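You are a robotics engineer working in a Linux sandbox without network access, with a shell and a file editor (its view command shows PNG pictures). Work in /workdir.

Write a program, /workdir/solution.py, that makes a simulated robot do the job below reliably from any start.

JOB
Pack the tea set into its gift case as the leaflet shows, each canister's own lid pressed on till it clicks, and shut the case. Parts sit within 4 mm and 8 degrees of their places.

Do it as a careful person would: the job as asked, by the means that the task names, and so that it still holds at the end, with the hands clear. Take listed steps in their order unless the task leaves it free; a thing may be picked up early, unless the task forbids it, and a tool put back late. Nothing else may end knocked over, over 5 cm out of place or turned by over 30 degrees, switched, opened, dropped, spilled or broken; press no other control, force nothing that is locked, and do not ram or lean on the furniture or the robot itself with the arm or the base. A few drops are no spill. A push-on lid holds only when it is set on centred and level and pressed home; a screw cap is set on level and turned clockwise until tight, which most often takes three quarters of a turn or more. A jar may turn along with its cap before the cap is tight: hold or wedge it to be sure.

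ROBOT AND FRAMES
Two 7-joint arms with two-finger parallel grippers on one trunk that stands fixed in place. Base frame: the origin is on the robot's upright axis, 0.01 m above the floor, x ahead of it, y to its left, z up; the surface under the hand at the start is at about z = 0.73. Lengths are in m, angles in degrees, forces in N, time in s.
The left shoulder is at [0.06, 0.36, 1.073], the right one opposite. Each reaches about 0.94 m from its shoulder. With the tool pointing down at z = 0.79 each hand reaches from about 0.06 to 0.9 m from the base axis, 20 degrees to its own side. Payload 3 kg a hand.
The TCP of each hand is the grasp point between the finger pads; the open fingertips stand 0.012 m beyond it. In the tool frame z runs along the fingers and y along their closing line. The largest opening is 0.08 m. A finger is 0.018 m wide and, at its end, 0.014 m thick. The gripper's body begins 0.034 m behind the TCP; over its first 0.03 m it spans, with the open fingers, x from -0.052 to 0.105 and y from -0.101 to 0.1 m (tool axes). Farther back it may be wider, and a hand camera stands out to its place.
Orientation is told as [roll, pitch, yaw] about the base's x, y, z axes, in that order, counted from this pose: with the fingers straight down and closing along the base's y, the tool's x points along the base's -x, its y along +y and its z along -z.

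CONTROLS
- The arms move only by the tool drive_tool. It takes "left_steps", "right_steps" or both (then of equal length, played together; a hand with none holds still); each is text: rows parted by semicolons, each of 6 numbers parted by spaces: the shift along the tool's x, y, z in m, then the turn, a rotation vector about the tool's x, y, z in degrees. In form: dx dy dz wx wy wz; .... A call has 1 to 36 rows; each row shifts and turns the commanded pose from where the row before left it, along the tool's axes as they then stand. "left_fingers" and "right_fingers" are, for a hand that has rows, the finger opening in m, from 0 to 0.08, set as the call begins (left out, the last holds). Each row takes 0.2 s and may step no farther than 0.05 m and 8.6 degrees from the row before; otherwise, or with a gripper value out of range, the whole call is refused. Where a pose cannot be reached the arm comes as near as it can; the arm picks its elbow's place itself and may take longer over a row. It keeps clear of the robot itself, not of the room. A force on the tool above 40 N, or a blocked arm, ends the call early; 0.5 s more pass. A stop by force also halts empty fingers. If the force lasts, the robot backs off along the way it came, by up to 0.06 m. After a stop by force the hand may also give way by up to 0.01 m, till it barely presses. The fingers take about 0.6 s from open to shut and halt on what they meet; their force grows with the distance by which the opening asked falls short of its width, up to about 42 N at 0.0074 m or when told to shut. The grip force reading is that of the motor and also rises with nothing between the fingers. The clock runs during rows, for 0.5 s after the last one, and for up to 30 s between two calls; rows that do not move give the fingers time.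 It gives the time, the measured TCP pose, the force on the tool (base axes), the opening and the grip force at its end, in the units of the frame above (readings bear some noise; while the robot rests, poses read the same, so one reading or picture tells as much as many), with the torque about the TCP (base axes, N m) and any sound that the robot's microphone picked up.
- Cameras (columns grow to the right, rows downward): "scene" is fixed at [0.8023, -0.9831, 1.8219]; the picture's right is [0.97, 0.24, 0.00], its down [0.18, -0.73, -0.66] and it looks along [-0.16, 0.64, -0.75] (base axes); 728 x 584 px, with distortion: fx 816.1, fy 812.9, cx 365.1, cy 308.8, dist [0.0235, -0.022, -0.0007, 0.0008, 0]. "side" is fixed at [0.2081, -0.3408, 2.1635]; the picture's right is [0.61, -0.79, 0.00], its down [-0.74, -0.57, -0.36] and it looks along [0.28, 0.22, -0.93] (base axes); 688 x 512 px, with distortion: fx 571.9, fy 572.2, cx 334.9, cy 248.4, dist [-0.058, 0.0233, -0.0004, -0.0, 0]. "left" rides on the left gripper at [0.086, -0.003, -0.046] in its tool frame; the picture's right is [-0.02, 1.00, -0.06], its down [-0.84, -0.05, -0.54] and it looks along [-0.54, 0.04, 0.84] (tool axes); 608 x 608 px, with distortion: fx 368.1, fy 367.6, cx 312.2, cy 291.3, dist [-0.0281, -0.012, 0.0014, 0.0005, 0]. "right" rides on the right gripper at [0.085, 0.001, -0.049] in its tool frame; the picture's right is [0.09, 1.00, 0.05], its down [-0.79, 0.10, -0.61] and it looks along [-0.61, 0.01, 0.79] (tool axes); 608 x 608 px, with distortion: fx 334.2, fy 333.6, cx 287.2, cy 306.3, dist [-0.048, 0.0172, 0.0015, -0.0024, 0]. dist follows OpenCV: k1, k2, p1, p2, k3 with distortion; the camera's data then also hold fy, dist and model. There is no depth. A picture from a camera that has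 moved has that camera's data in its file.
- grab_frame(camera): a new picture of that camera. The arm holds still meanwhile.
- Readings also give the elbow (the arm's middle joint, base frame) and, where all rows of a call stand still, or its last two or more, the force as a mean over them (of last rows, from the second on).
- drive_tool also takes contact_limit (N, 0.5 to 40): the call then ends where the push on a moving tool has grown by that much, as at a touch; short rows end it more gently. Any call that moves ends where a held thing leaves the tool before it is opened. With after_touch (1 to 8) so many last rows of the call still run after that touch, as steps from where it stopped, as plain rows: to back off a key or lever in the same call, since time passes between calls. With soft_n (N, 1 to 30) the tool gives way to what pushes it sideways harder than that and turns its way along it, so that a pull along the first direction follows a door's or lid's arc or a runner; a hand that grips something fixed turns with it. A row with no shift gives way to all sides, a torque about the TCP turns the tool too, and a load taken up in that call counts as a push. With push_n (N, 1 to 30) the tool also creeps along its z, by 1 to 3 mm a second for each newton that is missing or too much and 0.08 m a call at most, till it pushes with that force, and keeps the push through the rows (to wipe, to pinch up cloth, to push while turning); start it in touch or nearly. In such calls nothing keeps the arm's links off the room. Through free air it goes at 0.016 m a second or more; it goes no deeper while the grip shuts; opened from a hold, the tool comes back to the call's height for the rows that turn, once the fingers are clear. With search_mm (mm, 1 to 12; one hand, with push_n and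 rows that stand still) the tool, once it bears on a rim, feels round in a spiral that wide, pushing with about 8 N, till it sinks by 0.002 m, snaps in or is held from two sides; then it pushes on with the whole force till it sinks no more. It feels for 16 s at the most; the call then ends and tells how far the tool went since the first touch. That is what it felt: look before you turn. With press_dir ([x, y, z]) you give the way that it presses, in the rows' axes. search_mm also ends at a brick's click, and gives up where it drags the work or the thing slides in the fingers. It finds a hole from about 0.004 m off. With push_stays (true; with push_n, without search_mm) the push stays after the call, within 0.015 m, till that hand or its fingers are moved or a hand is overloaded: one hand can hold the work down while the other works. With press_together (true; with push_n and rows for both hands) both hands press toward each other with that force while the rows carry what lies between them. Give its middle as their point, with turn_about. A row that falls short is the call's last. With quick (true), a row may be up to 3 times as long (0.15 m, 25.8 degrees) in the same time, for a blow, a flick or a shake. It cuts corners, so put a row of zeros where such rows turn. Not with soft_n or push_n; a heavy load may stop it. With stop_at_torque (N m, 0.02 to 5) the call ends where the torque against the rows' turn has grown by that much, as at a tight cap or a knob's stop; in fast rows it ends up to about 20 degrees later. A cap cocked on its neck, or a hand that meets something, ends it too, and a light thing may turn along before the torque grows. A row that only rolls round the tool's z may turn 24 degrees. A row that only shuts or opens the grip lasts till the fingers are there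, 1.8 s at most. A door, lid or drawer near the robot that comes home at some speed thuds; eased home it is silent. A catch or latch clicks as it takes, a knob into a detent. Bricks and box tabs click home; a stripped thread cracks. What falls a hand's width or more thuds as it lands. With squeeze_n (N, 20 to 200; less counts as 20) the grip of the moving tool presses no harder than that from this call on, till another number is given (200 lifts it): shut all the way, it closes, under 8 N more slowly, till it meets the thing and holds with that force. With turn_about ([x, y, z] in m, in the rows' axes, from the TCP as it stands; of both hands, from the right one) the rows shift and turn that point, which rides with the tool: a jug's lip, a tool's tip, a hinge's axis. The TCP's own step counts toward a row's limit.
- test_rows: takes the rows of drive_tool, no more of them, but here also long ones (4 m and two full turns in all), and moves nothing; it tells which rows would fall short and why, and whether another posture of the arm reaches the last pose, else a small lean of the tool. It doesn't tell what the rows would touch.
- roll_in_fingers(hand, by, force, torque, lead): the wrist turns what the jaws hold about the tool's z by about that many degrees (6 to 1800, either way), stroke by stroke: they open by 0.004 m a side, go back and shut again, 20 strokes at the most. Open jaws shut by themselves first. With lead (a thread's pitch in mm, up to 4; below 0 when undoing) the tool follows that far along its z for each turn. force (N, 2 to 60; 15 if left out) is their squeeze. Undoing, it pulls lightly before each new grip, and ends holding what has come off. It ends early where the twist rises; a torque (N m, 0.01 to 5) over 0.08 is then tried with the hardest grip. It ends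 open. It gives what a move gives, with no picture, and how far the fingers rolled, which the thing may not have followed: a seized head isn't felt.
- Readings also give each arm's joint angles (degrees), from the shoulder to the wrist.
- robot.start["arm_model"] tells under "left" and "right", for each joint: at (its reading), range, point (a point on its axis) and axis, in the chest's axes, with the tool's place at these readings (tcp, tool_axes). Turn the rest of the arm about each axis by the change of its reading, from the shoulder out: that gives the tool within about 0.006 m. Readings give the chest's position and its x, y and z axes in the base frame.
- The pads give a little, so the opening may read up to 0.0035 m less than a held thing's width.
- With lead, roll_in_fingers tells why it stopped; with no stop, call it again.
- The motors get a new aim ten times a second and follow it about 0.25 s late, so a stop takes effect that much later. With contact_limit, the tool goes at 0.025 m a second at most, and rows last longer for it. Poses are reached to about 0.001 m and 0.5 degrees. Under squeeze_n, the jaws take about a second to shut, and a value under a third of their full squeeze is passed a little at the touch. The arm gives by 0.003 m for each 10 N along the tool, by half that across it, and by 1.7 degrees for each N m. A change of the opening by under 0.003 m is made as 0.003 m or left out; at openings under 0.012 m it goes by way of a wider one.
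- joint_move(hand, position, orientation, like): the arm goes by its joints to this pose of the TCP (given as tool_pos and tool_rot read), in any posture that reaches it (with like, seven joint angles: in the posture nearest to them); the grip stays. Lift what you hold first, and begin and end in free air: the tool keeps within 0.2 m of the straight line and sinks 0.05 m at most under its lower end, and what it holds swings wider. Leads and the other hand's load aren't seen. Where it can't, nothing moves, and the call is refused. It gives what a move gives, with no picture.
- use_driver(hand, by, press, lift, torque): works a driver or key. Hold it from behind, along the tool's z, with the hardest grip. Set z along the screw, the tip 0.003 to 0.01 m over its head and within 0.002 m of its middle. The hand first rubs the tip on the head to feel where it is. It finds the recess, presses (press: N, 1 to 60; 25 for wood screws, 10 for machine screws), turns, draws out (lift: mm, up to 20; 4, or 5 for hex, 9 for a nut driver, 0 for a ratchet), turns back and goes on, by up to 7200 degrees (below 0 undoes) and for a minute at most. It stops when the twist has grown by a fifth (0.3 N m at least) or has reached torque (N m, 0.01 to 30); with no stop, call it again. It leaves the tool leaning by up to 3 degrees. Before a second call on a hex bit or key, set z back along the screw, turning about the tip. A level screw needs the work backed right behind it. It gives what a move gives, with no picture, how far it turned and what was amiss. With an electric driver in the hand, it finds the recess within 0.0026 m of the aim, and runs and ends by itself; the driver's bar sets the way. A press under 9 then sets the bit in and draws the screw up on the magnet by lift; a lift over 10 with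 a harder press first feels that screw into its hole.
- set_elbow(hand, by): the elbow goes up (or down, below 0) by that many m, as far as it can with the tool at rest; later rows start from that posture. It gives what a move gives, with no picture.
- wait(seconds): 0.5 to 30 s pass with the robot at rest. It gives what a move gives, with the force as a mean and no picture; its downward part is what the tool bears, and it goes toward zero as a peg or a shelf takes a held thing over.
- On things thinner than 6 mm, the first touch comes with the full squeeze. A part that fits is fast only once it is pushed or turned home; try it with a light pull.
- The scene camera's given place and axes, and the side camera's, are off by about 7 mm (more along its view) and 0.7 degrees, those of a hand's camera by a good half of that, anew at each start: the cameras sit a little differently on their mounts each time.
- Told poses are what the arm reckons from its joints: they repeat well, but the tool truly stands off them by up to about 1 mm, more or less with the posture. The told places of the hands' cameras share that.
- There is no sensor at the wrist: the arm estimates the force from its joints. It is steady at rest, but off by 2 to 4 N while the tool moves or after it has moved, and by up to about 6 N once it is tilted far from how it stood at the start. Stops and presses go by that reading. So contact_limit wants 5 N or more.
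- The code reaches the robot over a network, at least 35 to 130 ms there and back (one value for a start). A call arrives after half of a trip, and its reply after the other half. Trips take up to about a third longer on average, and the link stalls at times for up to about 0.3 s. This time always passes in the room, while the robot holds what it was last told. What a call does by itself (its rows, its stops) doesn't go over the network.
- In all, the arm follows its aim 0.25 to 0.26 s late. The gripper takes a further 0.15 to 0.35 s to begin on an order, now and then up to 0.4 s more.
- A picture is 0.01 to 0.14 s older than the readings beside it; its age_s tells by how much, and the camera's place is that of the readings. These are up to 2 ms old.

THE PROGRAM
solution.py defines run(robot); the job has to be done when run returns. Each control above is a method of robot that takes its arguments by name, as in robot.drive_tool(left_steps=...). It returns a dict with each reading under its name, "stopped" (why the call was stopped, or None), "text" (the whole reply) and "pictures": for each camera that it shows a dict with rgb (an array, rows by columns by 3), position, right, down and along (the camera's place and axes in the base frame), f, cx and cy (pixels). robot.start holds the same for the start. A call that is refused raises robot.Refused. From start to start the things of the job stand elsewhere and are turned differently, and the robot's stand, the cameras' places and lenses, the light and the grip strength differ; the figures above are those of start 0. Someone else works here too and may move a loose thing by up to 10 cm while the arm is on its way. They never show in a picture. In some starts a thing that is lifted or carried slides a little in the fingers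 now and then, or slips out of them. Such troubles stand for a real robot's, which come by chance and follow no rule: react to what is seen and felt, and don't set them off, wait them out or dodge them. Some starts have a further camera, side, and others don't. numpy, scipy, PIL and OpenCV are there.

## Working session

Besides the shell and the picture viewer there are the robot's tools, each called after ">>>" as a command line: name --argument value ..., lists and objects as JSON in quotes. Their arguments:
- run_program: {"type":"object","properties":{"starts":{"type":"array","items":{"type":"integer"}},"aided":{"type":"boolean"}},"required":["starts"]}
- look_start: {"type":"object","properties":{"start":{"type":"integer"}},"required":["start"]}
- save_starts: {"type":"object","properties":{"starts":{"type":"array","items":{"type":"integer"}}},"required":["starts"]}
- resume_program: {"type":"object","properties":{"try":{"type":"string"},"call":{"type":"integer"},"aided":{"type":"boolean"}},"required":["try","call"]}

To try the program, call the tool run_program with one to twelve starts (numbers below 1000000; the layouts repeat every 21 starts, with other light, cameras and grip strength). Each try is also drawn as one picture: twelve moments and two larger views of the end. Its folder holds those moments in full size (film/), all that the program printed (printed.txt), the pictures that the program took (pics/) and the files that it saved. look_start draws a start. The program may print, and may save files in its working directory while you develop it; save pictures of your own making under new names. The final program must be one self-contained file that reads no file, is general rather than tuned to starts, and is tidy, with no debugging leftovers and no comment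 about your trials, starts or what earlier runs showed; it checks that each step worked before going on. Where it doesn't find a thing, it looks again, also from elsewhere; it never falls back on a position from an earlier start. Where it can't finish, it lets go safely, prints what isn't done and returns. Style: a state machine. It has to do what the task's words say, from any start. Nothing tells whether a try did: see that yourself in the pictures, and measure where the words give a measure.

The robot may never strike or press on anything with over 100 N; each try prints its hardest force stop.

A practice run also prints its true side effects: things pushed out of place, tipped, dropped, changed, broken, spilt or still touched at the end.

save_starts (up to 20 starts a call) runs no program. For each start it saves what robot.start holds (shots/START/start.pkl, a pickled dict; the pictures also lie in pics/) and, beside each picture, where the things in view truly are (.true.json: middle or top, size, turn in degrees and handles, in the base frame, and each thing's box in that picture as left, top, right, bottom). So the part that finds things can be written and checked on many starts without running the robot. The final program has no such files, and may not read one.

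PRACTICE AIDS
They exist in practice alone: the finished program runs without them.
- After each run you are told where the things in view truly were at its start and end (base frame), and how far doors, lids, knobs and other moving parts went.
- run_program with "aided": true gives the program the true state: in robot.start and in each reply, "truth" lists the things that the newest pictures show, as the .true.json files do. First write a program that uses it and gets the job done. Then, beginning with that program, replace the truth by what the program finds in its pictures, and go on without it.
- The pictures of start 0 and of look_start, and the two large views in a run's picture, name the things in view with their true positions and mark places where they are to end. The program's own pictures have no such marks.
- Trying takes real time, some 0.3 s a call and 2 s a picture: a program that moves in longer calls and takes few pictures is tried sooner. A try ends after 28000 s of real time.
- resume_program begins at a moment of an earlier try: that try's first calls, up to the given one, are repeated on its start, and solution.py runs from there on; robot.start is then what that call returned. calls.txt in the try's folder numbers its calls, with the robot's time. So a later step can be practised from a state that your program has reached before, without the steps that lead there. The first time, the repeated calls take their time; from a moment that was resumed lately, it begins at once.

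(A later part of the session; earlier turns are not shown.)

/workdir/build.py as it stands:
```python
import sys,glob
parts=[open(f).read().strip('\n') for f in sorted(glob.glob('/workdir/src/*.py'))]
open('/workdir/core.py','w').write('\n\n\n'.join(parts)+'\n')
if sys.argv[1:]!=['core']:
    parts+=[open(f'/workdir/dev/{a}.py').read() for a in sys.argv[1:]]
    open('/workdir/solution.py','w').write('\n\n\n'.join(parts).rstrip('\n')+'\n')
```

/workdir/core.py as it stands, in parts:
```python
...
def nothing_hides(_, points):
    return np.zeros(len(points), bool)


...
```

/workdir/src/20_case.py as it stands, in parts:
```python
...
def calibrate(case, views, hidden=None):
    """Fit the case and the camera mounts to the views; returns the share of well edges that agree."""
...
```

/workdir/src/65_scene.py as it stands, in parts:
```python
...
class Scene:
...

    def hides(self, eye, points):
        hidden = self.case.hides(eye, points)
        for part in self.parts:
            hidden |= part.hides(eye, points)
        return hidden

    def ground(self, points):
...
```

```bash
cd /workdir && cat src/70_plan.py src/80_worker.py
```

```text
# ---------------------------------------------------------------- planning grips

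# For each kind: the height above its foot that the fingertips come down to, and its width there.
GRIPS = {"teapot": (20, 66), "clay lid": (14, 13), "beaker": (33, 53), "strainer": (19, 56),
         "cup": (26, 48), "canister": (29, 44), "lid": (3, 44)}
YAWS = np.arange(0, 360, 10)
PITCHES = np.array([0, 12, -12, 24, -24, 34, 43, 50, 57])
PAD_HALF, PAD_MIDDLE = 9 * MM, 3 * MM


class Stance:
    """How a hand comes at a piece of work: its poses from the work outward, and its posture at the last."""

    def __init__(self, hand, poses, joints, cost, opening=None):
        self.hand, self.poses, self.joints, self.cost, self.opening = hand, list(poses), joints, cost, opening


def cheapest(stances):
    return min((stance for stance in stances if np.isfinite(stance.cost)), key=lambda s: s.cost, default=None)


def pads_at(point, yaw, pitch):
    """The tool pose that has the middle of the pads at the point."""
    tool = tool_pose(point, yaw, pitch)
    return shifted(tool, -PAD_MIDDLE * tool[:3, 2])


def width(part):
    return GRIPS[part.kind][1] * part.mm


def grip_poses(part, pitches):
    """Tool poses that grip a standing part, by pitch and then by yaw."""
    leans = np.radians(np.abs(pitches))
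    heights = GRIPS[part.kind][0] * part.mm + PAD_HALF * (np.cos(leans) + np.sin(leans))
    grips = np.array([pads_at(UP * height, 0, pitch) for height, pitch in zip(heights, pitches)])
    return (turned_about_axis(part.frame) @ grips[:, None]).reshape(-1, 4, 4)


def turned_about_axis(frame):
    return np.array([frame @ pose(axes=axes) for axes in turn("z", YAWS[:, None])])


def trace(arm, ways):
    """Postures along each of many ways of poses, and which of the ways the arm can follow."""
    postures = np.zeros(ways.shape[:2] + (7,))
    able = (length(ways[..., :3, 3] - 0.2 * ways[..., :3, 2] - arm.shoulder) < 0.82).all(axis=1)
    for k in range(ways.shape[1]):
        if able.any():
            postures[able, k], able[able.copy()] = (arm.solve(ways[able, k], postures[able, k - 1]) if k
                                                    else arm.natural(ways[able, 0]))
    return postures, able


def effort(arm, postures, tools, gaps):
    """A cost for working in these postures; infinite where the hand has no room."""
    slack = arm.slack(postures.reshape(-1, 7)).reshape(postures.shape[:2]).min(axis=1)
    lean = np.degrees(np.arccos(np.clip(-tools[:, 2, 2], -1, 1)))
    return np.where(gaps > 0.001, 0.025 * lean + 2 * np.exp(-gaps / 0.005) + np.exp(-slack / 8)
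                    + length(tools[:, :3, 3] - arm.shoulder) + 0.05 * np.abs(postures[:, 0, [2, 4, 6]]).sum(axis=1),
                    np.inf)


def stances(scene, hand, part, poses, play):
    """A stance for each tool pose at the part, with the fingers open by so much beyond its width."""
    rise, back = (0.07, 0.015) if scene.case.base_distance(part.foot * (1, 1, 0) + UP * scene.case.state[2]) < 0 \
        else (0.015, 0.065)
    ways = np.stack([shifted(poses, UP * up - away * poses[:, :3, 2]) for up, away in (
        (0, 0), (rise / 2, 0), (rise, 0), (rise, back / 2), (rise, back))], axis=1)
    opening = min(0.08, width(part) + play)
    postures, able = trace(hand.arm, ways)
    gaps = np.where(able, 1.0, 0.0)
    for k in (0, 4, 2, 1 if rise > back else 3):
        left = gaps > 0.001
        if left.any():
            found = scene.clearance(hand, postures[left, k], opening, target=part)
            gaps[left] = np.minimum(gaps[left], found)
    costs = effort(hand.arm, postures, poses, np.maximum(gaps, 0))
    return [Stance(hand, way[::2], joints[-1], cost, opening) for way, joints, cost in zip(ways, postures, costs)]


PICK_PLAY, RELEASE_PLAY = 0.014, 0.006


def plan_pick(scene, part):
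    """The best way to take the part from where it is; None if there is none.

    Far out and close to other things, the hand may stand to one side, so that a finger draws the part in.
    """
    found = []
    for hand in scene.hands:
        poses = grip_poses(part, PITCHES)
        found += stances(scene.without(part), hand, part, poses, PICK_PLAY)
        if length((part.foot - hand.arm.shoulder)[:2]) > 0.8 and scene.room.distance(part.foot[None]) < 0.12:
            for aside in np.array([-1, -0.5, 0.5, 1]) * min(0.02, 0.037 - width(part) / 2):
                for stance in stances(scene.without(part), hand, part, poses @ pose((0, aside, 0)), 0.08):
                    stance.cost += 100 * abs(aside)
                    found.append(stance)
    return cheapest(found)


def plan_transfer(scene, part, seated):
    """The best way to take the part such that the same grip can seat it; None if there is none."""
    found = []
    for hand in scene.hands:
        picks = stances(scene.without(part), hand, part, grip_poses(part, PITCHES[:5]), PICK_PLAY)
        picks = np.reshape(picks, (-1, len(YAWS)))
        rows = [k for k, row in enumerate(picks) if cheapest(row)]
        if rows:
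            puts = stances(scene.without(part), hand, seated, grip_poses(seated, PITCHES[rows]), RELEASE_PLAY)
            costs = np.reshape([put.cost for put in puts], (len(rows), -1))
            if part.kind != "teapot":
                costs[:] = costs.min(axis=1, keepdims=True)
            for pick, cost in zip(picks[rows].ravel(), costs.ravel()):
                pick.cost += cost
                found.append(pick)
    return cheapest(found)


def plan_put(scene, hand, placed, turnable=True):
    """The best way to bring the part that the hand holds to this place; None if there is none."""
    frames = turned_about_axis(placed.frame) if turnable else placed.frame[None]
    return cheapest(stances(scene, hand, placed, frames @ np.linalg.inv(hand.load.frame), RELEASE_PLAY))


def spare_spots(scene, hand, track):
    """Roomy places on the table for what the hand holds, off the case's track, the best first."""
    spots = flat_grid(*WORK_AREA, 0.015, scene.case.table).reshape(-1, 3)
    reach = length((spots - hand.arm.shoulder)[:, :2])
    spots = spots[(scene.room.inset(spots) > 0.07) & (reach > 0.33) & (reach < 0.76)]
    cases = [scene.case.moved(frame) for frame in (scene.case.frame, *track)]
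    span = hand.load.shape.span * hand.load.mm
    to_case = np.min([np.minimum(case.base_distance(spots), case.distance(spots + 0.05 * UP)) for case in cases], axis=0)
    to_lid = np.min([case.distance(spots + z * UP) for case in (cases[0], cases[-1]) for z in (0.1, 0.2, 0.28)], axis=0)
    to_room, to_any = scene.room.distance(spots), scene.distance(spots + 0.01 * UP)
    shoulders = np.array([length((spots - each.arm.shoulder)[:, :2]) for each in scene.hands])
    costs = (8 * np.maximum(0, 0.16 - to_lid) + 4 * np.maximum(0, 0.15 - to_room)
             + 12 * np.maximum(0, span + 0.06 - to_any) + 0.5 * length(spots - hand.tool[:3, 3])
             + np.clip(shoulders.max(axis=0) - 0.72, 0, 0.1) * 2)
    costs[(to_case < span + 0.035) | (to_any < span + 0.022) | (shoulders.min(axis=0) < 0.3)] = np.inf
    while np.isfinite(costs.min(initial=np.inf)):
        spot = spots[costs.argmin()]
        costs[length(spots - spot) < 0.05] = np.inf
        yield spot


# ---------------------------------------------------------------- planning for the case

WELL_DEPTH = 20
# The leaflet's steps: the kind of part, its wells, and the height of its foot above their floor.
LEAFLET = [("beaker", [1], 0), ("teapot", [0], 0), ("strainer", [1], 36), ("clay lid", [0], 41),
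           ("cup", [2, 3, 4, 5, 6, 7], 0), ("canister", [8, 9, 10], 0), ("lid", [8, 9, 10], 47.5)]
WEBS = [(2, 3), (3, 4), (5, 6), (6, 7), (2, 5), (3, 6), (4, 7), (8, 9), (9, 10)]
TAB_GRIP = np.array([0, -245, 21])


class Seat:
    """A place in the case, and the part that has been put there."""

    def __init__(self, kind, well, height):
        self.kind, self.well = kind, well
        self.spot = np.array([*WELLS[well, :2], height - WELL_DEPTH])
        self.colour = None
        self.part = None

    def ideal(self, case):
        """The part as it is to sit."""
        part = Part(self.kind, case.frame @ pose(self.spot * case.mm), case.mm)
        part.colour = self.colour
        return part


def can_fill(scene, seats, seat):
    """Whether a hand can fill the seat from above when all seats before it are filled."""
    packed = scene.but(parts=[other.ideal(scene.case) for other in seats[:seats.index(seat)]])
    part = seat.ideal(scene.case)
    poses = grip_poses(part, PITCHES[:1])
    return any(stance.cost < 2.6 for hand in sorted(scene.hands, key=lambda h: length(h.arm.shoulder - part.foot))
               for stance in stances(packed, hand, part, poses, RELEASE_PLAY))


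def plan_shutting(scene):
    """The best way to lower the lid by its tab.

    Its poses: clear of the shut lid, along the lid's arc from shut to open, and clear of the open lid.
    """
    case = scene.case
    angles = np.linspace(0.3, case.lid_angle, 13)
    tabs = [to_world(case.lid_frame(angle), TAB_GRIP * case.mm) for angle in angles]
    ways = np.array([[pads_at(tab, case.yaw + 90 * flip, -flip * lean)
                      for tab, lean in zip(tabs, np.linspace(last, first, len(tabs)))]
                     for flip in (1, -1) for last in (15, 30) for first in (0, 20, 40, -25)])
    ends = ways[:, [0, -1]]
    clear = shifted(ends, -0.04 * ends[..., :3, 2])
    ways = np.concatenate([clear[:, :1], ways, clear[:, 1:]], axis=1)
    found = []
    for hand in scene.hands:
        postures, able = trace(hand.arm, ways)
        if able.any():
            gaps = []
            for k, angle in enumerate(np.pad(angles, 1, "edge")):
                lowered = case.moved(case.frame)
                lowered.lid_angle = angle
                gaps.append(scene.but(case=lowered).clearance(hand, postures[able, k], None))
            costs = effort(hand.arm, postures[able], ways[able, -1], np.maximum(0, np.min(gaps, axis=0)))
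            found += map(Stance, itertools.repeat(hand), ways[able], postures[able, -1], costs)
    return cheapest(found)


def plan_drag(scene, seats, frames):
    """The best way to draw the case through these frames, by the foam between two empty wells.

    Its poses: clear above the end, from the end back to the start, and clear above the start.
    """
    case, filled = scene.case, {seat.well for seat in seats if seat.part}
    grips = np.array([pads_at(np.append(WELLS[[a, b], :2].mean(axis=0) * case.mm, -5 * MM + 0.06 * MM * abs(pitch)),
                              heading(WELLS[a] - WELLS[b]) + flip, pitch)
                      for a, b in WEBS if not filled & {a, b} for flip in (90, -90) for pitch in (0, 20, 35)])
    if not len(grips):
        return None
    ways = frames[None, ::-1] @ grips[:, None]
    ways = np.concatenate([shifted(ways[:, :1], 0.06 * UP), ways, shifted(ways[:, -1:], 0.06 * UP)], axis=1)
    found = []
    for hand in scene.hands:
        postures, able = trace(hand.arm, ways)
        gaps = np.where(able, 1.0, 0.0)
        for k, frame in enumerate([frames[-1], *frames[::-1], frames[0]]):
            left = gaps > 0.001
            if left.any():
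                gaps[left] = np.minimum(gaps[left], scene.with_case_at(frame).clearance(hand, postures[left, k], None))
        costs = effort(hand.arm, postures, ways[:, 0], np.maximum(gaps, 0)) + 5 * length(grips[:, :2, 3])
        found += map(Stance, itertools.repeat(hand), ways, postures[:, -1], costs)
    return cheapest(found)


def case_tracks(scene):
    """Ways along which the case can slide without meeting the room, as frames, with a cost for each."""
    case, room = scene.case, scene.room
    moves = np.array(list(itertools.product(np.arange(-0.36, 0.13, 0.04), np.arange(-0.28, 0.29, 0.04),
                                            range(-165, 181, 15), (0.0, 0.5))))
    moves = moves[(moves[:, 3] == 0) | (moves[:, 2] != 0)]
    share, wait = np.linspace(0, 1, 13), moves[:, 3:]
    frames = np.tile(case.frame, (len(moves), len(share), 1, 1))
    frames[..., :2, 3] += np.minimum(1, share / (1 - wait))[..., None] * moves[:, None, :2]
    yaws = case.yaw + np.maximum(0, (share - wait) / (1 - wait)) * moves[:, 2:3]
    frames[..., :3, :3] = turn("z", yaws.reshape(-1, 1)).reshape(frames[..., :3, :3].shape)
    base = corners(*CASE_BOX)[1::2] * case.mm
    lid = to_local(case.frame, to_world(case.lid_frame(), corners(*LID_BOX)[1::2] * case.mm))
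    outline = np.unique(np.vstack([np.linspace(a, b, 5) for face in (base, lid)
                                   for a, b in face[[(0, 1), (1, 3), (3, 2), (2, 0)], :]]).round(5), axis=0)
    points = carried(frames.reshape(-1, 4, 4), outline)
    gaps = np.minimum(room.distance(points), room.inset(points)).min(axis=1).reshape(len(moves), -1)
    free = (gaps > np.minimum(0.015, gaps[:, :1] - 0.003)).all(axis=1) & (gaps[:, -1] > 0.02)
    return frames[free], (4 * length(moves[:, :2]) + np.abs(moves[:, 2]) / 60 + 0.4 * moves[:, 3])[free]


def swept_parts(case, tracks, parts):
    """For each track, which of the parts the case would run into."""
    feet = np.reshape([part.foot for part in parts], (-1, 3))
    local = (feet - tracks[..., None, :3, 3]) @ tracks[..., :3, :3] / case.mm
    gaps = box_distance(local[..., :2], CASE_BOX[0, :2], CASE_BOX[1, :2] + (0, 62))
    needed = np.minimum([part.shape.span + 10 for part in parts], gaps[:, :1] - 1)
    return (gaps < needed).any(axis=1)


def plan_case_move(scene, seats):
    """Where the case has to go so that all that is left can be reached.

    Returns its track and the parts to be cleared away first, or None if no move helps.
    """
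    loose = [part for part in scene.parts if not part.packed]
    bare = scene.without(*loose)
    stuck = [part for part in loose if not plan_pick(bare, part)]
    away = bare.with_case_at(shifted(scene.case.frame, (5, 0, 0)))
    freeable = {part: stance.cost for part in stuck for stance in [plan_pick(away, part)] if stance}

    def within_reach(part):
        return lambda trial: any(stance and stance.cost < freeable[part] + 0.7 for stance in [plan_pick(trial, part)])

    needs = [within_reach(part) for part in freeable] + [plan_shutting]
    needs += [lambda trial, seat=seat: can_fill(trial, seats, seat) for seat in seats if not seat.part]

    def serves(trial):
        for need in needs:
            if not need(trial):
                needs.insert(0, needs.pop(needs.index(need)))
                return False
        return True

    if serves(bare):
        return None
    tracks, costs = case_tracks(scene)
    swept = swept_parts(scene.case, tracks, loose)
    wells = carried(tracks[:, -1], WELLS * (1, 1, 0) * scene.case.mm)
    reach = np.min([length((wells - hand.arm.shoulder)[..., :2]) for hand in scene.hands], axis=0).max(axis=1)
    hopeful = (reach < 0.78) & ~swept[:, [part in stuck for part in loose]].any(axis=1)
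    costs = costs + 0.6 * swept.sum(axis=1)
    for k in sorted(np.flatnonzero(hopeful), key=costs.item):
        trial = bare.with_case_at(tracks[k, -1])
        if serves(trial) and plan_drag(scene.without(*set(loose) - set(stuck)), seats, tracks[k]):
            return tracks[k], [part for part, hit in zip(loose, swept[k])
                               if hit or not (part in stuck or plan_pick(trial, part))]
    return None
# ---------------------------------------------------------------- looking round

# Poses of the left hand for a view over the whole table: x, y, z, yaw, pitch.  The right hand mirrors them.
SURVEY = [(0.40, 0.30, 1.16, 0, 20), (0.50, 0.36, 1.16, 85, 0), (0.68, 0.32, 1.15, 15, 0),
          (0.80, 0.29, 1.14, -120, 12), (0.66, 0.05, 1.15, -20, 0), (0.42, 0.05, 1.16, 0, 20)]
TEA_SET = ["teapot", "beaker", "clay lid", "strainer"] + ["cup"] * 6 + ["canister"] * 3 + ["lid"] * 3


class Surveyor:
    """Moves the hands about and keeps the scene up to date."""

    def __init__(self, robot):
        self.link = Link(robot)
        self.hands = [Hand(self.link, name) for name in ("left", "right")]
        self.scene = None

    def travel(self, hand, target, joints):
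        """Bring the hand to a pose in free air, with the other one resting."""
        for other in self.hands:
            if other is not hand and target is not hand.rest_pose:
                self.rest(other)
        route = find_route(self.scene, hand, joints) if self.scene else [joints]
        if route is None:
            raise Trouble(f"no free way for the {hand.name} arm")
        for tool, posture in zip([*hand.arm.forward(np.array(route))[0][:-1], target], route):
            stopped = hand.swing(tool, posture)
            if stopped:
                raise Trouble(f"the {hand.name} arm was stopped: {stopped}")

    def rest(self, hand):
        distance, angle = gap(hand.tool, hand.rest_pose)
        if distance > 0.01 or angle > 5:
            self.travel(hand, hand.rest_pose, hand.rest_joints)

    def look_at(self, hand, target, distances, yaw, pitch=0):
        """A list with one view of the target, or an empty one if the hand can't get a sight of it."""
        stand = viewpoint(self.scene, hand, target, distances, yaw, pitch)
        if stand is None:
            return []
        self.travel(hand, *stand)
        return [hand.look()]

    def nearest_hand(self, point):
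        return min(self.hands, key=lambda hand: length(hand.arm.shoulder - point))

    def overview(self, swivel=0):
        views = []
        for hand in self.hands:
            poses = np.array([tool_pose((x, hand.side * y, z), hand.side * (yaw + swivel), pitch)
                              for x, y, z, yaw, pitch in SURVEY])
            postures, reached = hand.arm.natural(poses)
            for tool, joints in zip(poses[reached], postures[reached]):
                if not self.scene or self.scene.clearance(hand, joints[None], 0.08)[0] > 0.01:
                    self.travel(hand, tool, joints)
                    views.append(hand.look())
        return views

    def first_look(self):
        """Find the case, calibrate both cameras on it and map the table; returns the views taken."""
        for hand in self.hands:
            hand.follow([shifted(hand.tool, UP * max(0.0, 1.15 - hand.tool[2, 3]))], step=0.04, fingers=0.08)
        for hand in sorted(self.hands, key=lambda hand: -hand.side * hand.tool[1, 3]):
            self.rest(hand)
        views = []
        for swivel in (0, -30, 30):
            views += self.overview(swivel)
            case = find_case(views, TABLE_GUESS - CASE_BOX[0, 2] * MM)
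            if case and calibrate(case, views) > 0.4:
                break
        else:
            raise Trouble("the open case is nowhere to be seen")
        case.lid_angle = measure_lid(case, views, np.arange(85, 135, 0.5))
        learn_table_colour(case, views)
        self.scene = Scene(self.hands, case, Room(views, case, []))
        return self.study_case(views, 0.3)

    def study_case(self, views, distance):
        """Add views of the case from all sides, and fit the case and the cameras' mounts to them all."""
        case = copy.copy(self.scene.case)
        for hand in sorted(self.hands, key=lambda hand: -gap(hand.tool, hand.rest_pose)[0]):
            for yaw, farther, pitch in ((0, 0, 0), (90, -0.04, 15), (180, 0, 0), (270, 0.1, 30)):
                distances = distance + farther + np.array([0, 0.06, 0.12])
                views = views + self.look_at(hand, case.at((0, -20, 0)), distances, case.yaw + yaw, pitch)
        if calibrate(case, views, self.scene.hides) < 0.5:
            raise Trouble("the wells of the case don't show as they should")
        case.lid_angle = measure_lid(case, views, case.lid_angle + np.arange(-3, 3, 0.2))
        self.scene.move_case(case.frame)
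        self.scene.case = case
        for part in self.scene.parts:
            part.mm = case.mm
        return views

    def find_parts(self, views):
        """Find the parts that are not packed yet, looking again from elsewhere while some are missing."""
        scene, case = self.scene, self.scene.case
        packed, visited = [part for part in scene.parts if part.packed], []
        wanted = list(TEA_SET)
        for part in packed:
            wanted.remove(part.kind)
        for _ in range(6):
            scene.parts = packed + find_standing(wanted, views, case)
            scene.room = Room(views, case, scene.parts)
            spots = [spot for spot in scene.room.doubts if all(length(spot - other) > 0.06 for other in visited)]
            if len(scene.parts) == len(TEA_SET) or not spots:
                break
            for spot in spots[:2]:
                visited.append(spot)
                hand = self.nearest_hand(spot)
                for aside in (-70, 70):
                    views += self.look_at(hand, spot, (0.25, 0.35, 0.45), heading(spot - hand.arm.shoulder) + aside)
```

```bash
cd /workdir && cat src/85_handler.py src/90_packer.py dev/log.py dev/rec.py ld.py sc.py
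```

```text
# ---------------------------------------------------------------- handling

GRIP_FORCE = 30
TOUCH = 7


class Handler(Surveyor):
    """The single actions on the parts and on the case; each raises Trouble if it did not work."""

    def sight(self, part, view, reach=0.006):
        """Fit a resting part to a close view."""
        hidden = self.scene.without(part).hides
        if not part.packed:
            part.frame = shifted(part.frame, UP * (self.scene.case.table - part.foot[2]))
        slide_to_outline(part, [view], hidden, np.eye(3), reach, 0.001)
        freedom = [0.002, 0.002, 0.0004, 0, 0, 3 * (part.kind == "teapot")]
        if fit_outline(part, [view], hidden, freedom) < 0.4:
            raise Trouble(f"the {part} is not where it was")

    def sight_case(self, view, held=()):
        frame = refit_case(self.scene.case, view, self.scene.but(parts=[*self.scene.parts, *held]).hides)
        if frame is None:
            raise Trouble("the case is not where it was")
        self.scene.move_case(frame)

    def feel_load(self, hand):
        if abs(hand.opening + 0.0015 - width(hand.load)) > 0.006:
            raise Trouble(f"the {hand.load} is not in the fingers as it should be")

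    def sight_load(self, hand):
        """See how the part sits in the fingers; returns the view and the part as it stands in the room."""
        self.feel_load(hand)
        view = hand.look()
        part = hand.load.moved(view.tool @ hand.load.frame)
        freedom = [0.002, 0.0003, 0.001, 0.3, 1.5, 2 * (part.kind == "teapot")]
        if fit_outline(part, [view], nothing_hides, freedom, view.tool[:3, :3], (8, 4, 2)) < 0.2:
            raise Trouble(f"the {part} can't be made out in the fingers")
        hand.load.frame = np.linalg.inv(view.tool) @ part.frame
        return view, part

    def approach(self, hand, poses, opening):
        stopped = hand.follow(poses, step=0.005, fingers=opening, contact_limit=TOUCH + 2)
        if stopped or gap(hand.tool, poses[-1])[0] > 0.003:
            hand.follow(poses[:1])
            raise Trouble(f"the {hand.name} hand did not get to its grip: {stopped or 'out of reach'}")

    def pick(self, part, stance):
        hand = stance.hand
        self.travel(hand, stance.poses[-1], stance.joints)
        before = part.frame
        self.sight(part, hand.look())
        poses = shifted(stance.poses, part.foot - before[:3, 3])
        self.approach(hand, poses[::-1], stance.opening)
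        hand.follow([], fingers=0, rest=1, squeeze_n=GRIP_FORCE)
        hand.load = part.moved(np.linalg.inv(hand.tool) @ part.frame)
        hand.load.frame[1, 3] = 0
        self.feel_load(hand)
        self.scene.parts.remove(part)
        hand.follow(poses[1:], step=0.015)
        self.sight_load(hand)

    def let_go(self, hand, stance):
        """Open the fingers and draw back; returns the part as it was left."""
        part, hand.load = hand.load.moved(hand.tool @ hand.load.frame), None
        self.scene.parts.append(part)
        hand.follow([], fingers=stance.opening, rest=2)
        hand.follow(shifted(stance.poses[1:], (hand.tool - stance.poses[0])[:3, 3] * (1, 1, 0)), step=0.02)
        return part

    def set_down(self, stance):
        hand = stance.hand
        planned = stance.poses[0] @ hand.load.frame
        self.travel(hand, stance.poses[-1], stance.joints)
        self.sight_load(hand)
        target = planned @ np.linalg.inv(hand.load.frame)
        hand.follow([shifted(target, 0.015 * UP)], step=0.015)
        hand.follow([shifted(target, -0.0015 * UP)], step=0.0025, contact_limit=TOUCH)
        part = self.let_go(hand, stance)
        part.frame = planned
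        self.sight(part, hand.look())

    def line_up(self, hand, seat, under):
        """Look at the held part and at its seat; returns the tool pose in which it is seated."""
        view, part = self.sight_load(hand)
        self.sight_case(view, [part])
        goal = seat.ideal(self.scene.case).frame
        if under:
            hidden = self.scene.but(parts=[*self.scene.without(under).parts, part]).hides
            fit_outline(under, [view], hidden, [0.001, 0.001, 0.0003, 0, 0, 0])
            goal[:2, 3] = under.foot[:2]
        if part.kind != "teapot":
            goal[:3, :3] = turn("z", heading(part.frame[:, 0]))
        return goal @ np.linalg.inv(hand.load.frame)

    def insert(self, stance, seat, under):
        hand = stance.hand
        self.travel(hand, stance.poses[-1], stance.joints)
        target = self.line_up(hand, seat, under)
        hand.follow([shifted(target, 0.07 * UP), shifted(target, 0.032 * UP)], step=0.015)
        target = self.line_up(hand, seat, under)
        hand.follow([shifted(target, 0.027 * UP), shifted(target, -0.003 * UP)], step=0.0025, contact_limit=TOUCH)
        note("depth", (hand.tool - target)[:3, 3] * 1e3, hand.force)
        if seat.kind == "lid":
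            hand.follow([], rest=10, push_n=28, press_dir=(-UP @ hand.tool[:3, :3]).tolist())
            note("pressed", (hand.tool - target)[:3, 3] * 1e3, hand.force, self.link.readings["text"])
        part = self.let_go(hand, stance)
        part.packed, seat.part = True, part
        view = hand.look()
        self.sight_case(view)
        fit_outline(part, [view], self.scene.without(part).hides, [0.002, 0.002, 0.002, 2, 2, 2 * (part.kind == "teapot")])
        note("sits", to_local(seat.ideal(self.scene.case).frame, part.foot) * 1e3, part.tilt)

    def drag_case(self, stance):
        hand = stance.hand
        self.travel(hand, stance.poses[-1], stance.joints)
        before = self.scene.case.frame
        self.sight_case(hand.look())
        poses = self.scene.case.frame @ np.linalg.inv(before) @ np.array(stance.poses[::-1])
        self.approach(hand, poses[:2], 0.04)
        hand.follow([], fingers=0, rest=1, squeeze_n=200)
        held = np.linalg.inv(hand.tool) @ self.scene.case.frame
        stopped = hand.follow(poses[2:-1], step=0.01) if hand.opening > 0.012 else "nothing between the fingers"
        self.scene.move_case(hand.tool @ held)
        hand.follow([], fingers=0.04, rest=2)
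        hand.follow([shifted(hand.tool, 0.06 * UP)], step=0.015)
        if stopped:
            raise Trouble(f"the case did not slide: {stopped}")
# ---------------------------------------------------------------- the job

class Packer(Handler):
    """The state machine: each state does one step and returns the next state."""

    def __init__(self, robot):
        super().__init__(robot)
        self.seats = [Seat(kind, well, height) for kind, wells, height in LEAFLET for well in wells]
        self.track, self.in_the_way = (), []

    def run(self):
        state = self.survey
        while state:
            state = state()

    def survey(self):
        views = self.first_look()
        self.find_parts(views)
        scene, case = self.scene, self.scene.case
        for kind, typical in FLOOR_TINTS.items():
            seats = [seat for seat in self.seats if seat.kind == kind]
            tints = [tint(lambda eye: case.at(seat.spot + 8 * circle(12)),
                          [view for view in views if unit(view.eye - case.at(seat.spot))[2] > 0.85], case.behind_lid)
                     for seat in seats]
            for seat, colour in zip(seats, name_colours(tints, list(typical) * (len(seats) // len(typical)), typical)):
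                for other in self.seats:
                    if other.well == seat.well:
                        other.colour = colour
        for kind, typical in PART_TINTS.items():
            parts = [part for part in scene.parts if part.kind == kind and not part.packed]
            tints = [tint(part.colour_spots, views, scene.without(part).hides) for part in parts]
            names = [seat.colour for seat in self.seats if seat.kind == kind and not seat.part]
            for part, colour in zip(parts, name_colours(tints, names, typical)):
                part.colour = colour
        return self.plan_room

    def seat_for(self, part):
        return next(seat for seat in self.seats if not seat.part and (seat.kind, seat.colour) == (part.kind, part.colour))

    def plan_room(self):
        plan = plan_case_move(self.scene, self.seats)
        if plan is None:
            self.study_case([], 0.2)
            return self.fetch
        self.track, self.in_the_way = plan
        return self.clear_track

    def clear_track(self):
        if not self.in_the_way:
            return self.move_case
        options = [(plan_pick(self.scene, part), part) for part in self.in_the_way]
        stance, part = min(options, key=lambda option: option[0].cost if option[0] else np.inf)
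        self.pick(part, stance)
        self.in_the_way.remove(part)
        return self.set_aside

    def move_case(self):
        self.drag_case(plan_drag(self.scene, self.seats, self.track))
        self.track = ()
        self.study_case([], 0.2)
        return self.fetch

    def fetch(self):
        seat = next((seat for seat in self.seats if not seat.part), None)
        if seat is None:
            return self.shut
        parts = [part for part in self.scene.parts if not part.packed and self.seat_for(part) is seat]
        options = []
        for part in parts:
            direct, any_way = plan_transfer(self.scene, part, seat.ideal(self.scene.case)), plan_pick(self.scene, part)
            if direct:
                options.append((direct.cost, part, direct, self.pack))
            if any_way:
                options.append((any_way.cost + 4, part, any_way, self.set_aside))
        _, part, stance, following = min(options, key=lambda option: option[0])
        self.pick(part, stance)
        return following

    def set_aside(self):
        hand = next(hand for hand in self.hands if hand.load)
        later = self.scene.with_case_at(self.track[-1]) if len(self.track) else self.scene
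        seated, options = self.seat_for(hand.load).ideal(later.case), []
        for spot in itertools.islice(spare_spots(self.scene, hand, self.track), 15):
            placed = hand.load.moved(pose(spot))
            stance = plan_put(self.scene, hand, placed)
            onward = stance and plan_transfer(later.without(*self.in_the_way), placed, seated)
            if stance:
                stance.cost += 0.1 * len(options) + (onward.cost if onward else 10)
                options.append(stance)
                if cheapest(options).cost < 3.5 + 0.3 * len(options):
                    break
        self.set_down(cheapest(options))
        return self.clear_track if len(self.track) else self.fetch

    def pack(self):
        hand = next(hand for hand in self.hands if hand.load)
        seat = self.seat_for(hand.load)
        stance = plan_put(self.scene, hand, seat.ideal(self.scene.case), seat.kind != "teapot")
        if stance is None:
            return self.set_aside
        self.insert(stance, seat, next((other.part for other in self.seats if other.well == seat.well), None))
        return self.fetch

    def shut(self):
        stance = plan_shutting(self.scene)
        hand, poses = stance.hand, stance.poses[::-1]
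        self.travel(hand, poses[0], stance.joints)
        hand.follow([], fingers=0.07, rest=1)
        self.approach(hand, poses[:2], 0.07)
        hand.follow([], fingers=0, rest=1, squeeze_n=20)
        hand.follow(poses[2:-2], step=0.012)
        hand.follow(poses[-2:-1], step=0.004)
        hand.follow([], fingers=0.07, rest=2)
        hand.follow(poses[-1:])
        self.rest(hand)


def run(robot):
    Packer(robot).run()
import sys as _sys, time as _t
np.set_printoptions(precision=1,suppress=True,linewidth=200)
_F=open('out.txt','w'); _W=[None]
def note(*a):
    w=_W[0]; n=getattr(w.link.robot,'n',0) if w else 0
    print(n,*[round(float(x),2) if isinstance(x,(float,np.floating)) else x for x in a],file=_F,flush=True)
def _wrap(cls,name,before=None,after=None):
    f=getattr(cls,name) if cls else globals()[name]
    def g(*a,**k):
        c=before(*a,**k) if before else None
        r=f(*a,**k)
        if after: after(r,c,_sys._getframe(1).f_code.co_name,*a,**k)
        return r
    g.__name__=name
    setattr(cls,name,g) if cls else globals().__setitem__(name,g)
_wrap(Surveyor,'__init__',after=lambda r,c,fr,s,*a:_W.__setitem__(0,s))
for _n,_f in list(vars(Packer).items()):
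    if callable(_f) and _f.__code__.co_argcount==1 and _n!='run':
        _wrap(Packer,_n,before=lambda s,_n=_n:note('==',_n,'t=%.0f cpu=%.0f'%(s.link.readings['time'],_t.process_time())))
def _st(st): return '%s lean %.0f cost %.1f'%(st.hand.name,np.degrees(np.arcsin(st.poses[0][2,0])),st.cost)
_wrap(Handler,'pick',before=lambda s,p,st:note('PICK',p,p.foot*1e3,_st(st)))
_wrap(Handler,'insert',before=lambda s,st,*a:note('INSERT',_st(st)))
_wrap(Handler,'set_down',before=lambda s,st,*a:note('SETDOWN',st.poses[0][:3,3]*1e3,_st(st)))
def _fo(r,c,fr,p,views,hid,free,axes=np.eye(3),*a,**k):
    if fr not in('standing_candidates','turn_teapot','<listcomp>','<genexpr>') and not fr.startswith('_'): note(' fit',fr,p,r,(p.at(UP*p.shape.height*.7)-to_world(c,UP*p.shape.height*.7*p.mm))@axes*1e3,np.degrees(rotvec(p.frame[:3,:3]@c[:3,:3].T))@axes)
_wrap(None,'fit_outline',before=lambda p,*a,**k:p.frame,after=_fo)
_wrap(None,'refit_case',after=lambda r,c,fr,case,*a:note(' case',None if r is None else (r-case.frame)[:3,3]*1e3,None if r is None else gap(r,case.frame)[1]))
_wrap(None,'calibrate',before=lambda case,*a:case.state.copy(),after=lambda r,c,fr,case,views,*a:note(' calib',len(views),r,case.state*1e3,(case.state-c)*1e3,[h.mount.correction*1e3 for h in _W[0].hands]))
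def _call(r,c,fr,s,control,**k):
    R=s.readings
    if r or R.get('heard'): note(' !',control,'stopped:',r,'heard:',R.get('heard'))
    if 'squeeze_n' in k: note(' grip',[R[h+'_opening']*1e3 for h in('left','right') if h+'_steps' in k][0])
_wrap(Link,'call',after=_call)
_ti=Trouble.__init__
Trouble.__init__=lambda s,*a:(note('TROUBLE',*a),_ti(s,*a))[1]
import pickle as _pk, time as _time, traceback as _tb
class Rec:
    "records every call for offline replay"
    def __init__(s,robot):
        s._r=robot; s.start=robot.start; s.Refused=robot.Refused; s.log=[('start',{},s._slim(robot.start))]; s.n=0
    def _slim(s,r):
        r=dict(r); r['pictures']={k:dict(p,rgb=cv2.imencode('.png',np.asarray(p['rgb']),[cv2.IMWRITE_PNG_COMPRESSION,1])[1] if False else None) for k,p in r.get('pictures',{}).items()}; return r
    def __getattr__(s,name):
        def f(**kw):
            s.n+=1
            try: r=getattr(s._r,name)(**kw)
            except s.Refused as e:
                s.log.append((name,kw,str(e))); raise
            s.log.append((name,kw,s._slim(r))); return r
        return f
    def save(s): _pk.dump(s.log,open('log.pkl','wb'))
_run=run
def run(robot):
    r=Rec(robot)
    try: _run(r)
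    except Exception: print(_tb.format_exc()); raise
    finally: r.save()
import glob,pickle,cv2,numpy as np,os
from core import *
from mont import mont
import tr
np.set_printoptions(precision=4,suppress=True,linewidth=170)
def load(d):
    d='/workdir/runs/'+d; log=pickle.load(open(d+'/log.pkl','rb'))
    fs=sorted([f for f in glob.glob(d+'/pics/*.png') if not os.path.basename(f).startswith('000_')],key=lambda f:int(os.path.basename(f).split('_')[0]))
    k=0
    for name,kw,r in log[1:]:
        if name=='grab_frame':
            if k<len(fs): r['pictures'][kw['camera']]['file']=fs[k]
            k+=1
    return log
def pic(p): return dict(p,rgb=cv2.imread(p['file'])[...,::-1])
def views(d,only=None):
    log=load(d); out={}; M={}; last=log[0][2]
    for n,(name,kw,r) in enumerate(log):
        if name=='grab_frame':
            c=kw['camera']
            if c not in('left','right'): continue
            p=r['pictures'][c]
            if c not in M:
                a=last[c+'_tool_rot']; M[c]=Mount(p,tool_pose(last[c+'_tool_pos'],*a[::-1])); M[c].name=c
            elif only is None or n in only: out[n]=View(pic(p),M[c],last[c+'_opening'])
        elif isinstance(r,dict) and 'time' in r: last=r
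    return out,M,log
def show(a,g=0.7): return np.ascontiguousarray((255*(np.clip(a[...,::-1],0,255)/255.)**g).astype(np.uint8))
def plane(v,o,ex,ey,xr,yr,res=0.25,grid=10,g=0.6):
    import geo0
    class W: warp=staticmethod(lambda X: cv2.remap(v.rgb.astype(np.uint8),v.project(X).astype(np.float32),None,cv2.INTER_CUBIC))
    return geo0.plane(W,o,ex,ey,xr,yr,res,grid,g)
def setup8(s):
    d=f'008_start{s}'; V,M,log=views(d)
    cl={int(l.split()[1]):(' '.join(l.split()[2:-1]),int(l.split()[-1])) for l in open(f'runs/{d}/out.txt') if l.startswith('closeup')}
    cal=[v for n,v in V.items() if n not in cl]
    f=f'runs/{d}/cal.pkl'
    if not os.path.exists(f):
        import time; t=time.time()
        case=find_case(cal[:12],TABLE_GUESS+0.026); case.lid_angle=102
        a=calibrate(case,cal); case.lid_angle,sc=measure_lid(case,cal,np.arange(85,120,.25))
        print(s,len(cal),a,case.state,case.yaw,case.table,case.lid_angle,sc,[m.correction*1e3 for m in M.values()],time.time()-t,log[0][2]['truth'][0])
        pickle.dump((case.state,case.lid_angle,{k:m.correction for k,m in M.items()}),open(f,'wb'))
    st,la,C=pickle.load(open(f,'rb')); case=Case([0,0,0],0); case.state=st; case.lid_angle=la
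    for k in M: M[k].correction=C[k]
    for v in V.values(): v.adjust(v.mount.correction)
    return case,V,cal,cl,log[0][2]['truth']
def overlay(p,v,hid,size=290,g=0.55,text=None):
    pts,_,w,_=p.edges(v,hid); al=v.project(p.at(p.shape.outline(p.local(v.eye))[0]))
    c=(al.min(0)+al.max(0))/2; k=size/(np.ptp(al,axis=0).max()*1.25)
    A=np.array([[-k,0,size/2+k*c[0]],[0,-k,size/2+k*c[1]]])
    im=cv2.warpAffine(show(v.rgb,g),A,(size,size),flags=cv2.INTER_CUBIC)
    for u,ww in zip(v.project(pts)@A[:,:2].T+A[:,2],w): cv2.circle(im,tuple(np.round(u*8).astype(int).tolist()),5,(0,255,255) if ww>.65 else (255,0,255),-1,cv2.LINE_AA,3)
    if text: cv2.putText(im,text,(3,14),0,.45,(255,255,255),1)
    return im
KIND={'teapot':'teapot','clay lid':'clay lid','beaker':'beaker','strainer':'strainer','cup':'cup','tea canister':'canister','canister lid':'lid'}
def true_parts(T,case):
    return [Part([v for k,v in KIND.items() if k in t['name']][0],pose([*t['centre'][:2],case.table],turn('z',t['yaw'])),case.mm) for t in T if 'case' not in t['name']]
def hider(case,parts,me):
    def f(eye,pts):
        h=case.hides(eye,pts)
        for p in parts:
            if p is not me: h|=p.hides(eye,pts)
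        return h
    return f
from ld import *
import time
class FakeRobot:
    def __init__(s,st): s.start=st
    def grab_frame(s,camera): return s.start
def scene_of(i):
    d=[d for d in sorted(glob.glob(f'/workdir/runs/01[0-2]_start{i}'))][-1]
    S=pickle.load(open(d+'/scene.pkl','rb')); st=pickle.load(open(d+'/log.pkl','rb'))[0][2]
    link=Link(FakeRobot(st)); H=[Hand(link,n) for n in('left','right')]
    for h in H: vars(h.mount).update(S['mounts'][h.name])
    case=Case([0,0,0],0); vars(case).update(S['case']); room=Room.__new__(Room); vars(room).update(S['room'])
    P=[]
    for k,f,sc,t in S['parts']:
        p=Part(k,f,case.mm); p.score=sc; p.tint=t; P.append(p)
    s=Scene(H,case,room,P); s.truth=st['truth']; s.floors=S['floors']; s.dir=os.path.basename(d)
    return s
def draw(s,extra=(),mark=(),text=''):
    im=cv2.applyColorMap((s.room.heights/0.4*255).astype(np.uint8),cv2.COLORMAP_TURBO)
    px=lambda X:((X[...,:2]-Room.LOW)/Room.STEP)[...,::-1].round().astype(np.int32)
    cv2.polylines(im,[px(to_world(s.room.frame,np.array([(1,1,0),(1,-1,0),(-1,-1,0),(-1,1,0)])*[*s.room.half,0]))],True,(255,255,255))
    for c,col in [(s.case,(255,255,255))]+[(c,(0,255,0)) for c in extra]:
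        cv2.polylines(im,[px(c.at([(150,115,0),(150,y,0),(-150,y,0),(-150,115,0)])) for y in(-115,170)],True,col)
    for p in s.parts: cv2.circle(im,px(p.foot).tolist(),5,dict(mark).get(p,(255,255,255)),-1 if p in dict(mark) else 1)
    im=np.ascontiguousarray(im[::-1,::-1][20:,30:370]); cv2.putText(im,text,(3,14),0,.5,(255,255,255),1)
    return im
```

```bash
cd /workdir && python3 - <<'E'
import re
def sub(f,a,b):
    s=open(f).read(); assert s.count(a)==1,(f,a,s.count(a)); open(f,'w').write(s.replace(a,b))
sub('src/65_scene.py','''    def hides(self, eye, points):
        hidden = self.case.hides(eye, points)
        for part in self.parts:
            hidden |= part.hides(eye, points)
        return hidden
''','''    def parts_hide(self, eye, points):
        return np.any([nothing_hides(eye, points), *(part.hides(eye, points) for part in self.parts)], axis=0)

    def hides(self, eye, points):
        return self.case.hides(eye, points) | self.parts_hide(eye, points)
''')
sub('src/80_worker.py','calibrate(case, views, self.scene.hides)','calibrate(case, views, self.scene.parts_hide)')
sub('src/85_handler.py','*held]).hides)','*held]).parts_hide)')
sub('dev/rec.py',"    except Exception: print(_tb.format_exc()); raise\n","")
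E
cat > ed.py <<'E'
def sub(f,a,b):
    f='/workdir/'+f; s=open(f).read(); assert s.count(a)==1,(f,a,s.count(a)); open(f,'w').write(s.replace(a,b))
E
python3 build.py log rec
```

```text
(no output)
```

>>> run_program --starts '[1]' --aided true

```text
start 1: the program crashed; ended at 241 s after 127 calls; force stops 0; side effects: none; picture: runs/014_start1/film.png
truly, at the start (base frame, m): wooden gift case middle [0.499, 0.17, 0.751], turned -16.0 degrees; small clay teapot middle [0.638, 0.552, 0.759], turned -102.0 degrees; small clay lid middle [0.512, 0.439, 0.747], turned -139.0 degrees; green serving beaker middle [0.685, -0.154, 0.763], turned 90.0 degrees; tea strainer middle [0.474, 0.513, 0.749], turned 47.0 degrees; white tasting cup middle [0.72, 0.198, 0.756], turned -59.0 degrees; white tasting cup middle [0.808, 0.272, 0.756], turned 44.0 degrees; white tasting cup middle [0.6, -0.036, 0.756], turned -88.0 degrees; green tasting cup middle [0.801, 0.1, 0.756], turned -151.0 degrees; green tasting cup middle [0.699, -0.066, 0.756], turned 157.0 degrees; green tasting cup middle [0.346, 0.514, 0.756], turned 149.0 degrees; red tea canister middle [0.601, -0.2, 0.765], turned 46.0 degrees; black tea canister middle [0.572, 0.513, 0.765], turned 2.0 degrees; blue tea canister middle [0.567, 0.663, 0.765], turned 165.0 degrees; red canister lid middle [0.394, -0.091, 0.743], turned -23.0 degrees; black canister lid middle [0.84, 0.039, 0.743], turned -125.0 degrees
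truly, at the end (base frame, m): wooden gift case middle [0.498, 0.17, 0.751], turned -16.0 degrees; small clay teapot middle [0.438, 0.257, 0.772], turned -16.0 degrees; small clay lid middle [0.512, 0.439, 0.747], turned -139.0 degrees; green serving beaker middle [0.555, 0.227, 0.773], turned 113.0 degrees; tea strainer middle [0.555, 0.226, 0.797], turned -89.0 degrees; white tasting cup middle [0.72, 0.198, 0.756], turned -59.0 degrees; white tasting cup middle [0.808, 0.272, 0.756], turned 44.0 degrees; white tasting cup middle [0.6, -0.036, 0.756], turned -88.0 degrees; green tasting cup middle [0.801, 0.1, 0.756], turned -151.0 degrees; green tasting cup middle [0.699, -0.066, 0.756], turned 157.0 degrees; green tasting cup middle [0.346, 0.514, 0.756], turned 149.0 degrees; red tea canister middle [0.601, -0.2, 0.765], turned 46.0 degrees; black tea canister middle [0.572, 0.513, 0.765], turned 2.0 degrees; blue tea canister middle [0.567, 0.663, 0.765], turned 165.0 degrees; red canister lid middle [0.394, -0.091, 0.743], turned -23.0 degrees; black canister lid middle [0.84, 0.039, 0.743], turned -125.0 degrees
Traceback (most recent call last):
  File "solution.py", line 1997, in run
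    try: _run(r)
         ~~~~^^^
  File "solution.py", line 1937, in run
    Packer(robot).run()
    ~~~~~~~~~~~~~~~~~^^
  File "solution.py", line 1832, in run
    state = state()
  File "solution.py", line 1950, in g
    r=f(*a,**k)
  File "solution.py", line 1893, in fetch
    _, part, stance, following = min(options, key=lambda option: option[0])
                                 ~~~^^^^^^^^^^^^^^^^^^^^^^^^^^^^^^^^^^^^^^^
ValueError: min() iterable argument is empty
```

```bash
cd /workdir && cat runs/014_start1/out.txt
```

```text
2 == survey t=0 cpu=0
31  calib 12 0.97 [ 499.7  169.2  766.5 -272.4 1047.4] [ -0.3  -0.8  -1.5 -10.6  27.4] [array([-2.8,  2.3, -1.9,  4.9, -6.5,  7.8]), array([-3.5,  2.7, -0.1,  2.7, -0.4,  0.4])]
48  calib 20 0.99 [ 499.4  169.3  764.7 -272.7 1048.8] [-0.3  0.1 -1.9 -0.2  1.4] [array([-3.2,  1.5, -0.8,  4.8, -5.7,  8.4]), array([-4.1,  1.9,  1. ,  2.7,  0.2,  0.5])]
59 == plan_room t=110 cpu=32
78  calib 8 0.99 [ 499.5  169.4  763.7 -274.3 1049.8] [ 0.   0.1 -0.9 -1.7  1. ] [array([-3.3,  1. , -0.5,  5.1, -6.3,  9.5]), array([-4.2,  1.7,  1.8,  2.8, -0.2,  1.8])]
78 == fetch t=158 cpu=37
78 PICK beaker [ 685.1 -154.2  735.5] right lean 0 cost 1.6
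80  fit sight beaker 0.78 [0.1 0.2 0.4] [0. 0. 0.]
82  grip 56.2
84  fit sight_load beaker 0.6 [ 0.2 -0.4 -0.5] [-0.1 -0.2  0. ]
84 == pack t=171 cpu=37
84 INSERT right lean 0 cost 0.9
86  fit sight_load beaker 0.57 [ 1.7 -0.1 -0.7] [-0.   0.8  0. ]
86  case [-0.1  0.7  0.3] 0.02
88  fit sight_load beaker 0.6 [ 0.3 -0.1 -0.1] [ 0.1  0.1 -0. ]
88  case [-0.  -0.5 -0.1] 0.02
89  ! drive_tool stopped: stopped in row 8 (right hand): the force on the tool changed by as much as was asked; the commanded pose now lies on the row's line, as far along as the tool got heard: None
89 depth [ 0.   0.  19.7] [ 0.3 -1.2  0.7]
92  case [ 0.3  0.3 -0.1] 0.02
92  fit insert beaker 0.34 [ 0.3  0.1 -0.4] [-0.4  0.4  0. ]
92 sits [ 0.1 -0.3 19.3] 0.64
92 == fetch t=180 cpu=37
92 PICK teapot [637.9 551.1 735.2] left lean 12 cost 3.0
96  fit sight teapot 0.72 [-0.2  0.2  0.2] [ 0.   0.  -0.7]
98  grip 69.5
100  fit sight_load teapot 0.68 [ 1.3 -0.2 -0.6] [ 0.2  0.4 -1.5]
100 == pack t=196 cpu=38
100 INSERT left lean 11 cost 1.5
103  fit sight_load teapot 0.61 [ 0.4 -0.  -0.1] [ 0.2  0.2 -0.7]
103  case [ 0.  -0.8  0.1] 0.01
105  fit sight_load teapot 0.58 [ 0.2 -0.  -0.1] [0.1 0.2 0. ]
105  case [-0.2 -0.1 -0.2] 0.0
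106  ! drive_tool stopped: stopped in row 13 (left hand): the force on the tool changed by as much as was asked; the commanded pose now lies on the row's line, as far along as the tool got heard: None
106 depth [ 1.2 -1.2  6.3] [-0.4 -2.5  1.6]
109  case [-0.1 -0.3 -0.1] 0.01
109  fit insert teapot 0.66 [ 0.9 -1.1  1.5] [-0.6  1.6  0.7]
109 sits [ 1.8 -2.4  7.8] 1.77
109 == fetch t=210 cpu=39
109 PICK strainer [474.1 513.3 735.1] left lean 24 cost 3.3
113  fit sight strainer 0.89 [ 0.1 -0.4  0.1] [0. 0. 0.]
115  grip 57.8
117  fit sight_load strainer 0.88 [ 0.6 -0.5 -0.5] [-0.   0.4  0. ]
117 == pack t=225 cpu=40
117 INSERT left lean 24 cost 1.9
121  fit sight_load strainer 0.87 [ 0.1 -0.  -0. ] [-0.   0.1  0. ]
121  case [-0.1  0.6  0.2] 0.03
121  fit line_up beaker 0.44 [-0.3  0.2 -0. ] [0. 0. 0.]
123  fit sight_load strainer 0.87 [ 0.1 -0.  -0.1] [-0. -0.  0.]
123  case [0. 0. 0.] 0.01
123  fit line_up beaker 0.4 [-0.5 -0.  -0. ] [0. 0. 0.]
124  ! drive_tool stopped: stopped in row 15 (left hand): the force on the tool changed by as much as was asked; the commanded pose now lies on the row's line, as far along as the tool got heard: None
124 depth [ 0.1 -0.1  2.7] [ 1.5 -1.5  1.8]
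127  case [-0.  -0.  -0.1] 0.02
127  fit insert strainer 0.62 [ 0.5  0.3 -0.2] [-0.1 -0.4 -0. ]
127 sits [-0.2  0.1  2.4] 0.11
127 == fetch t=241 cpu=41
```

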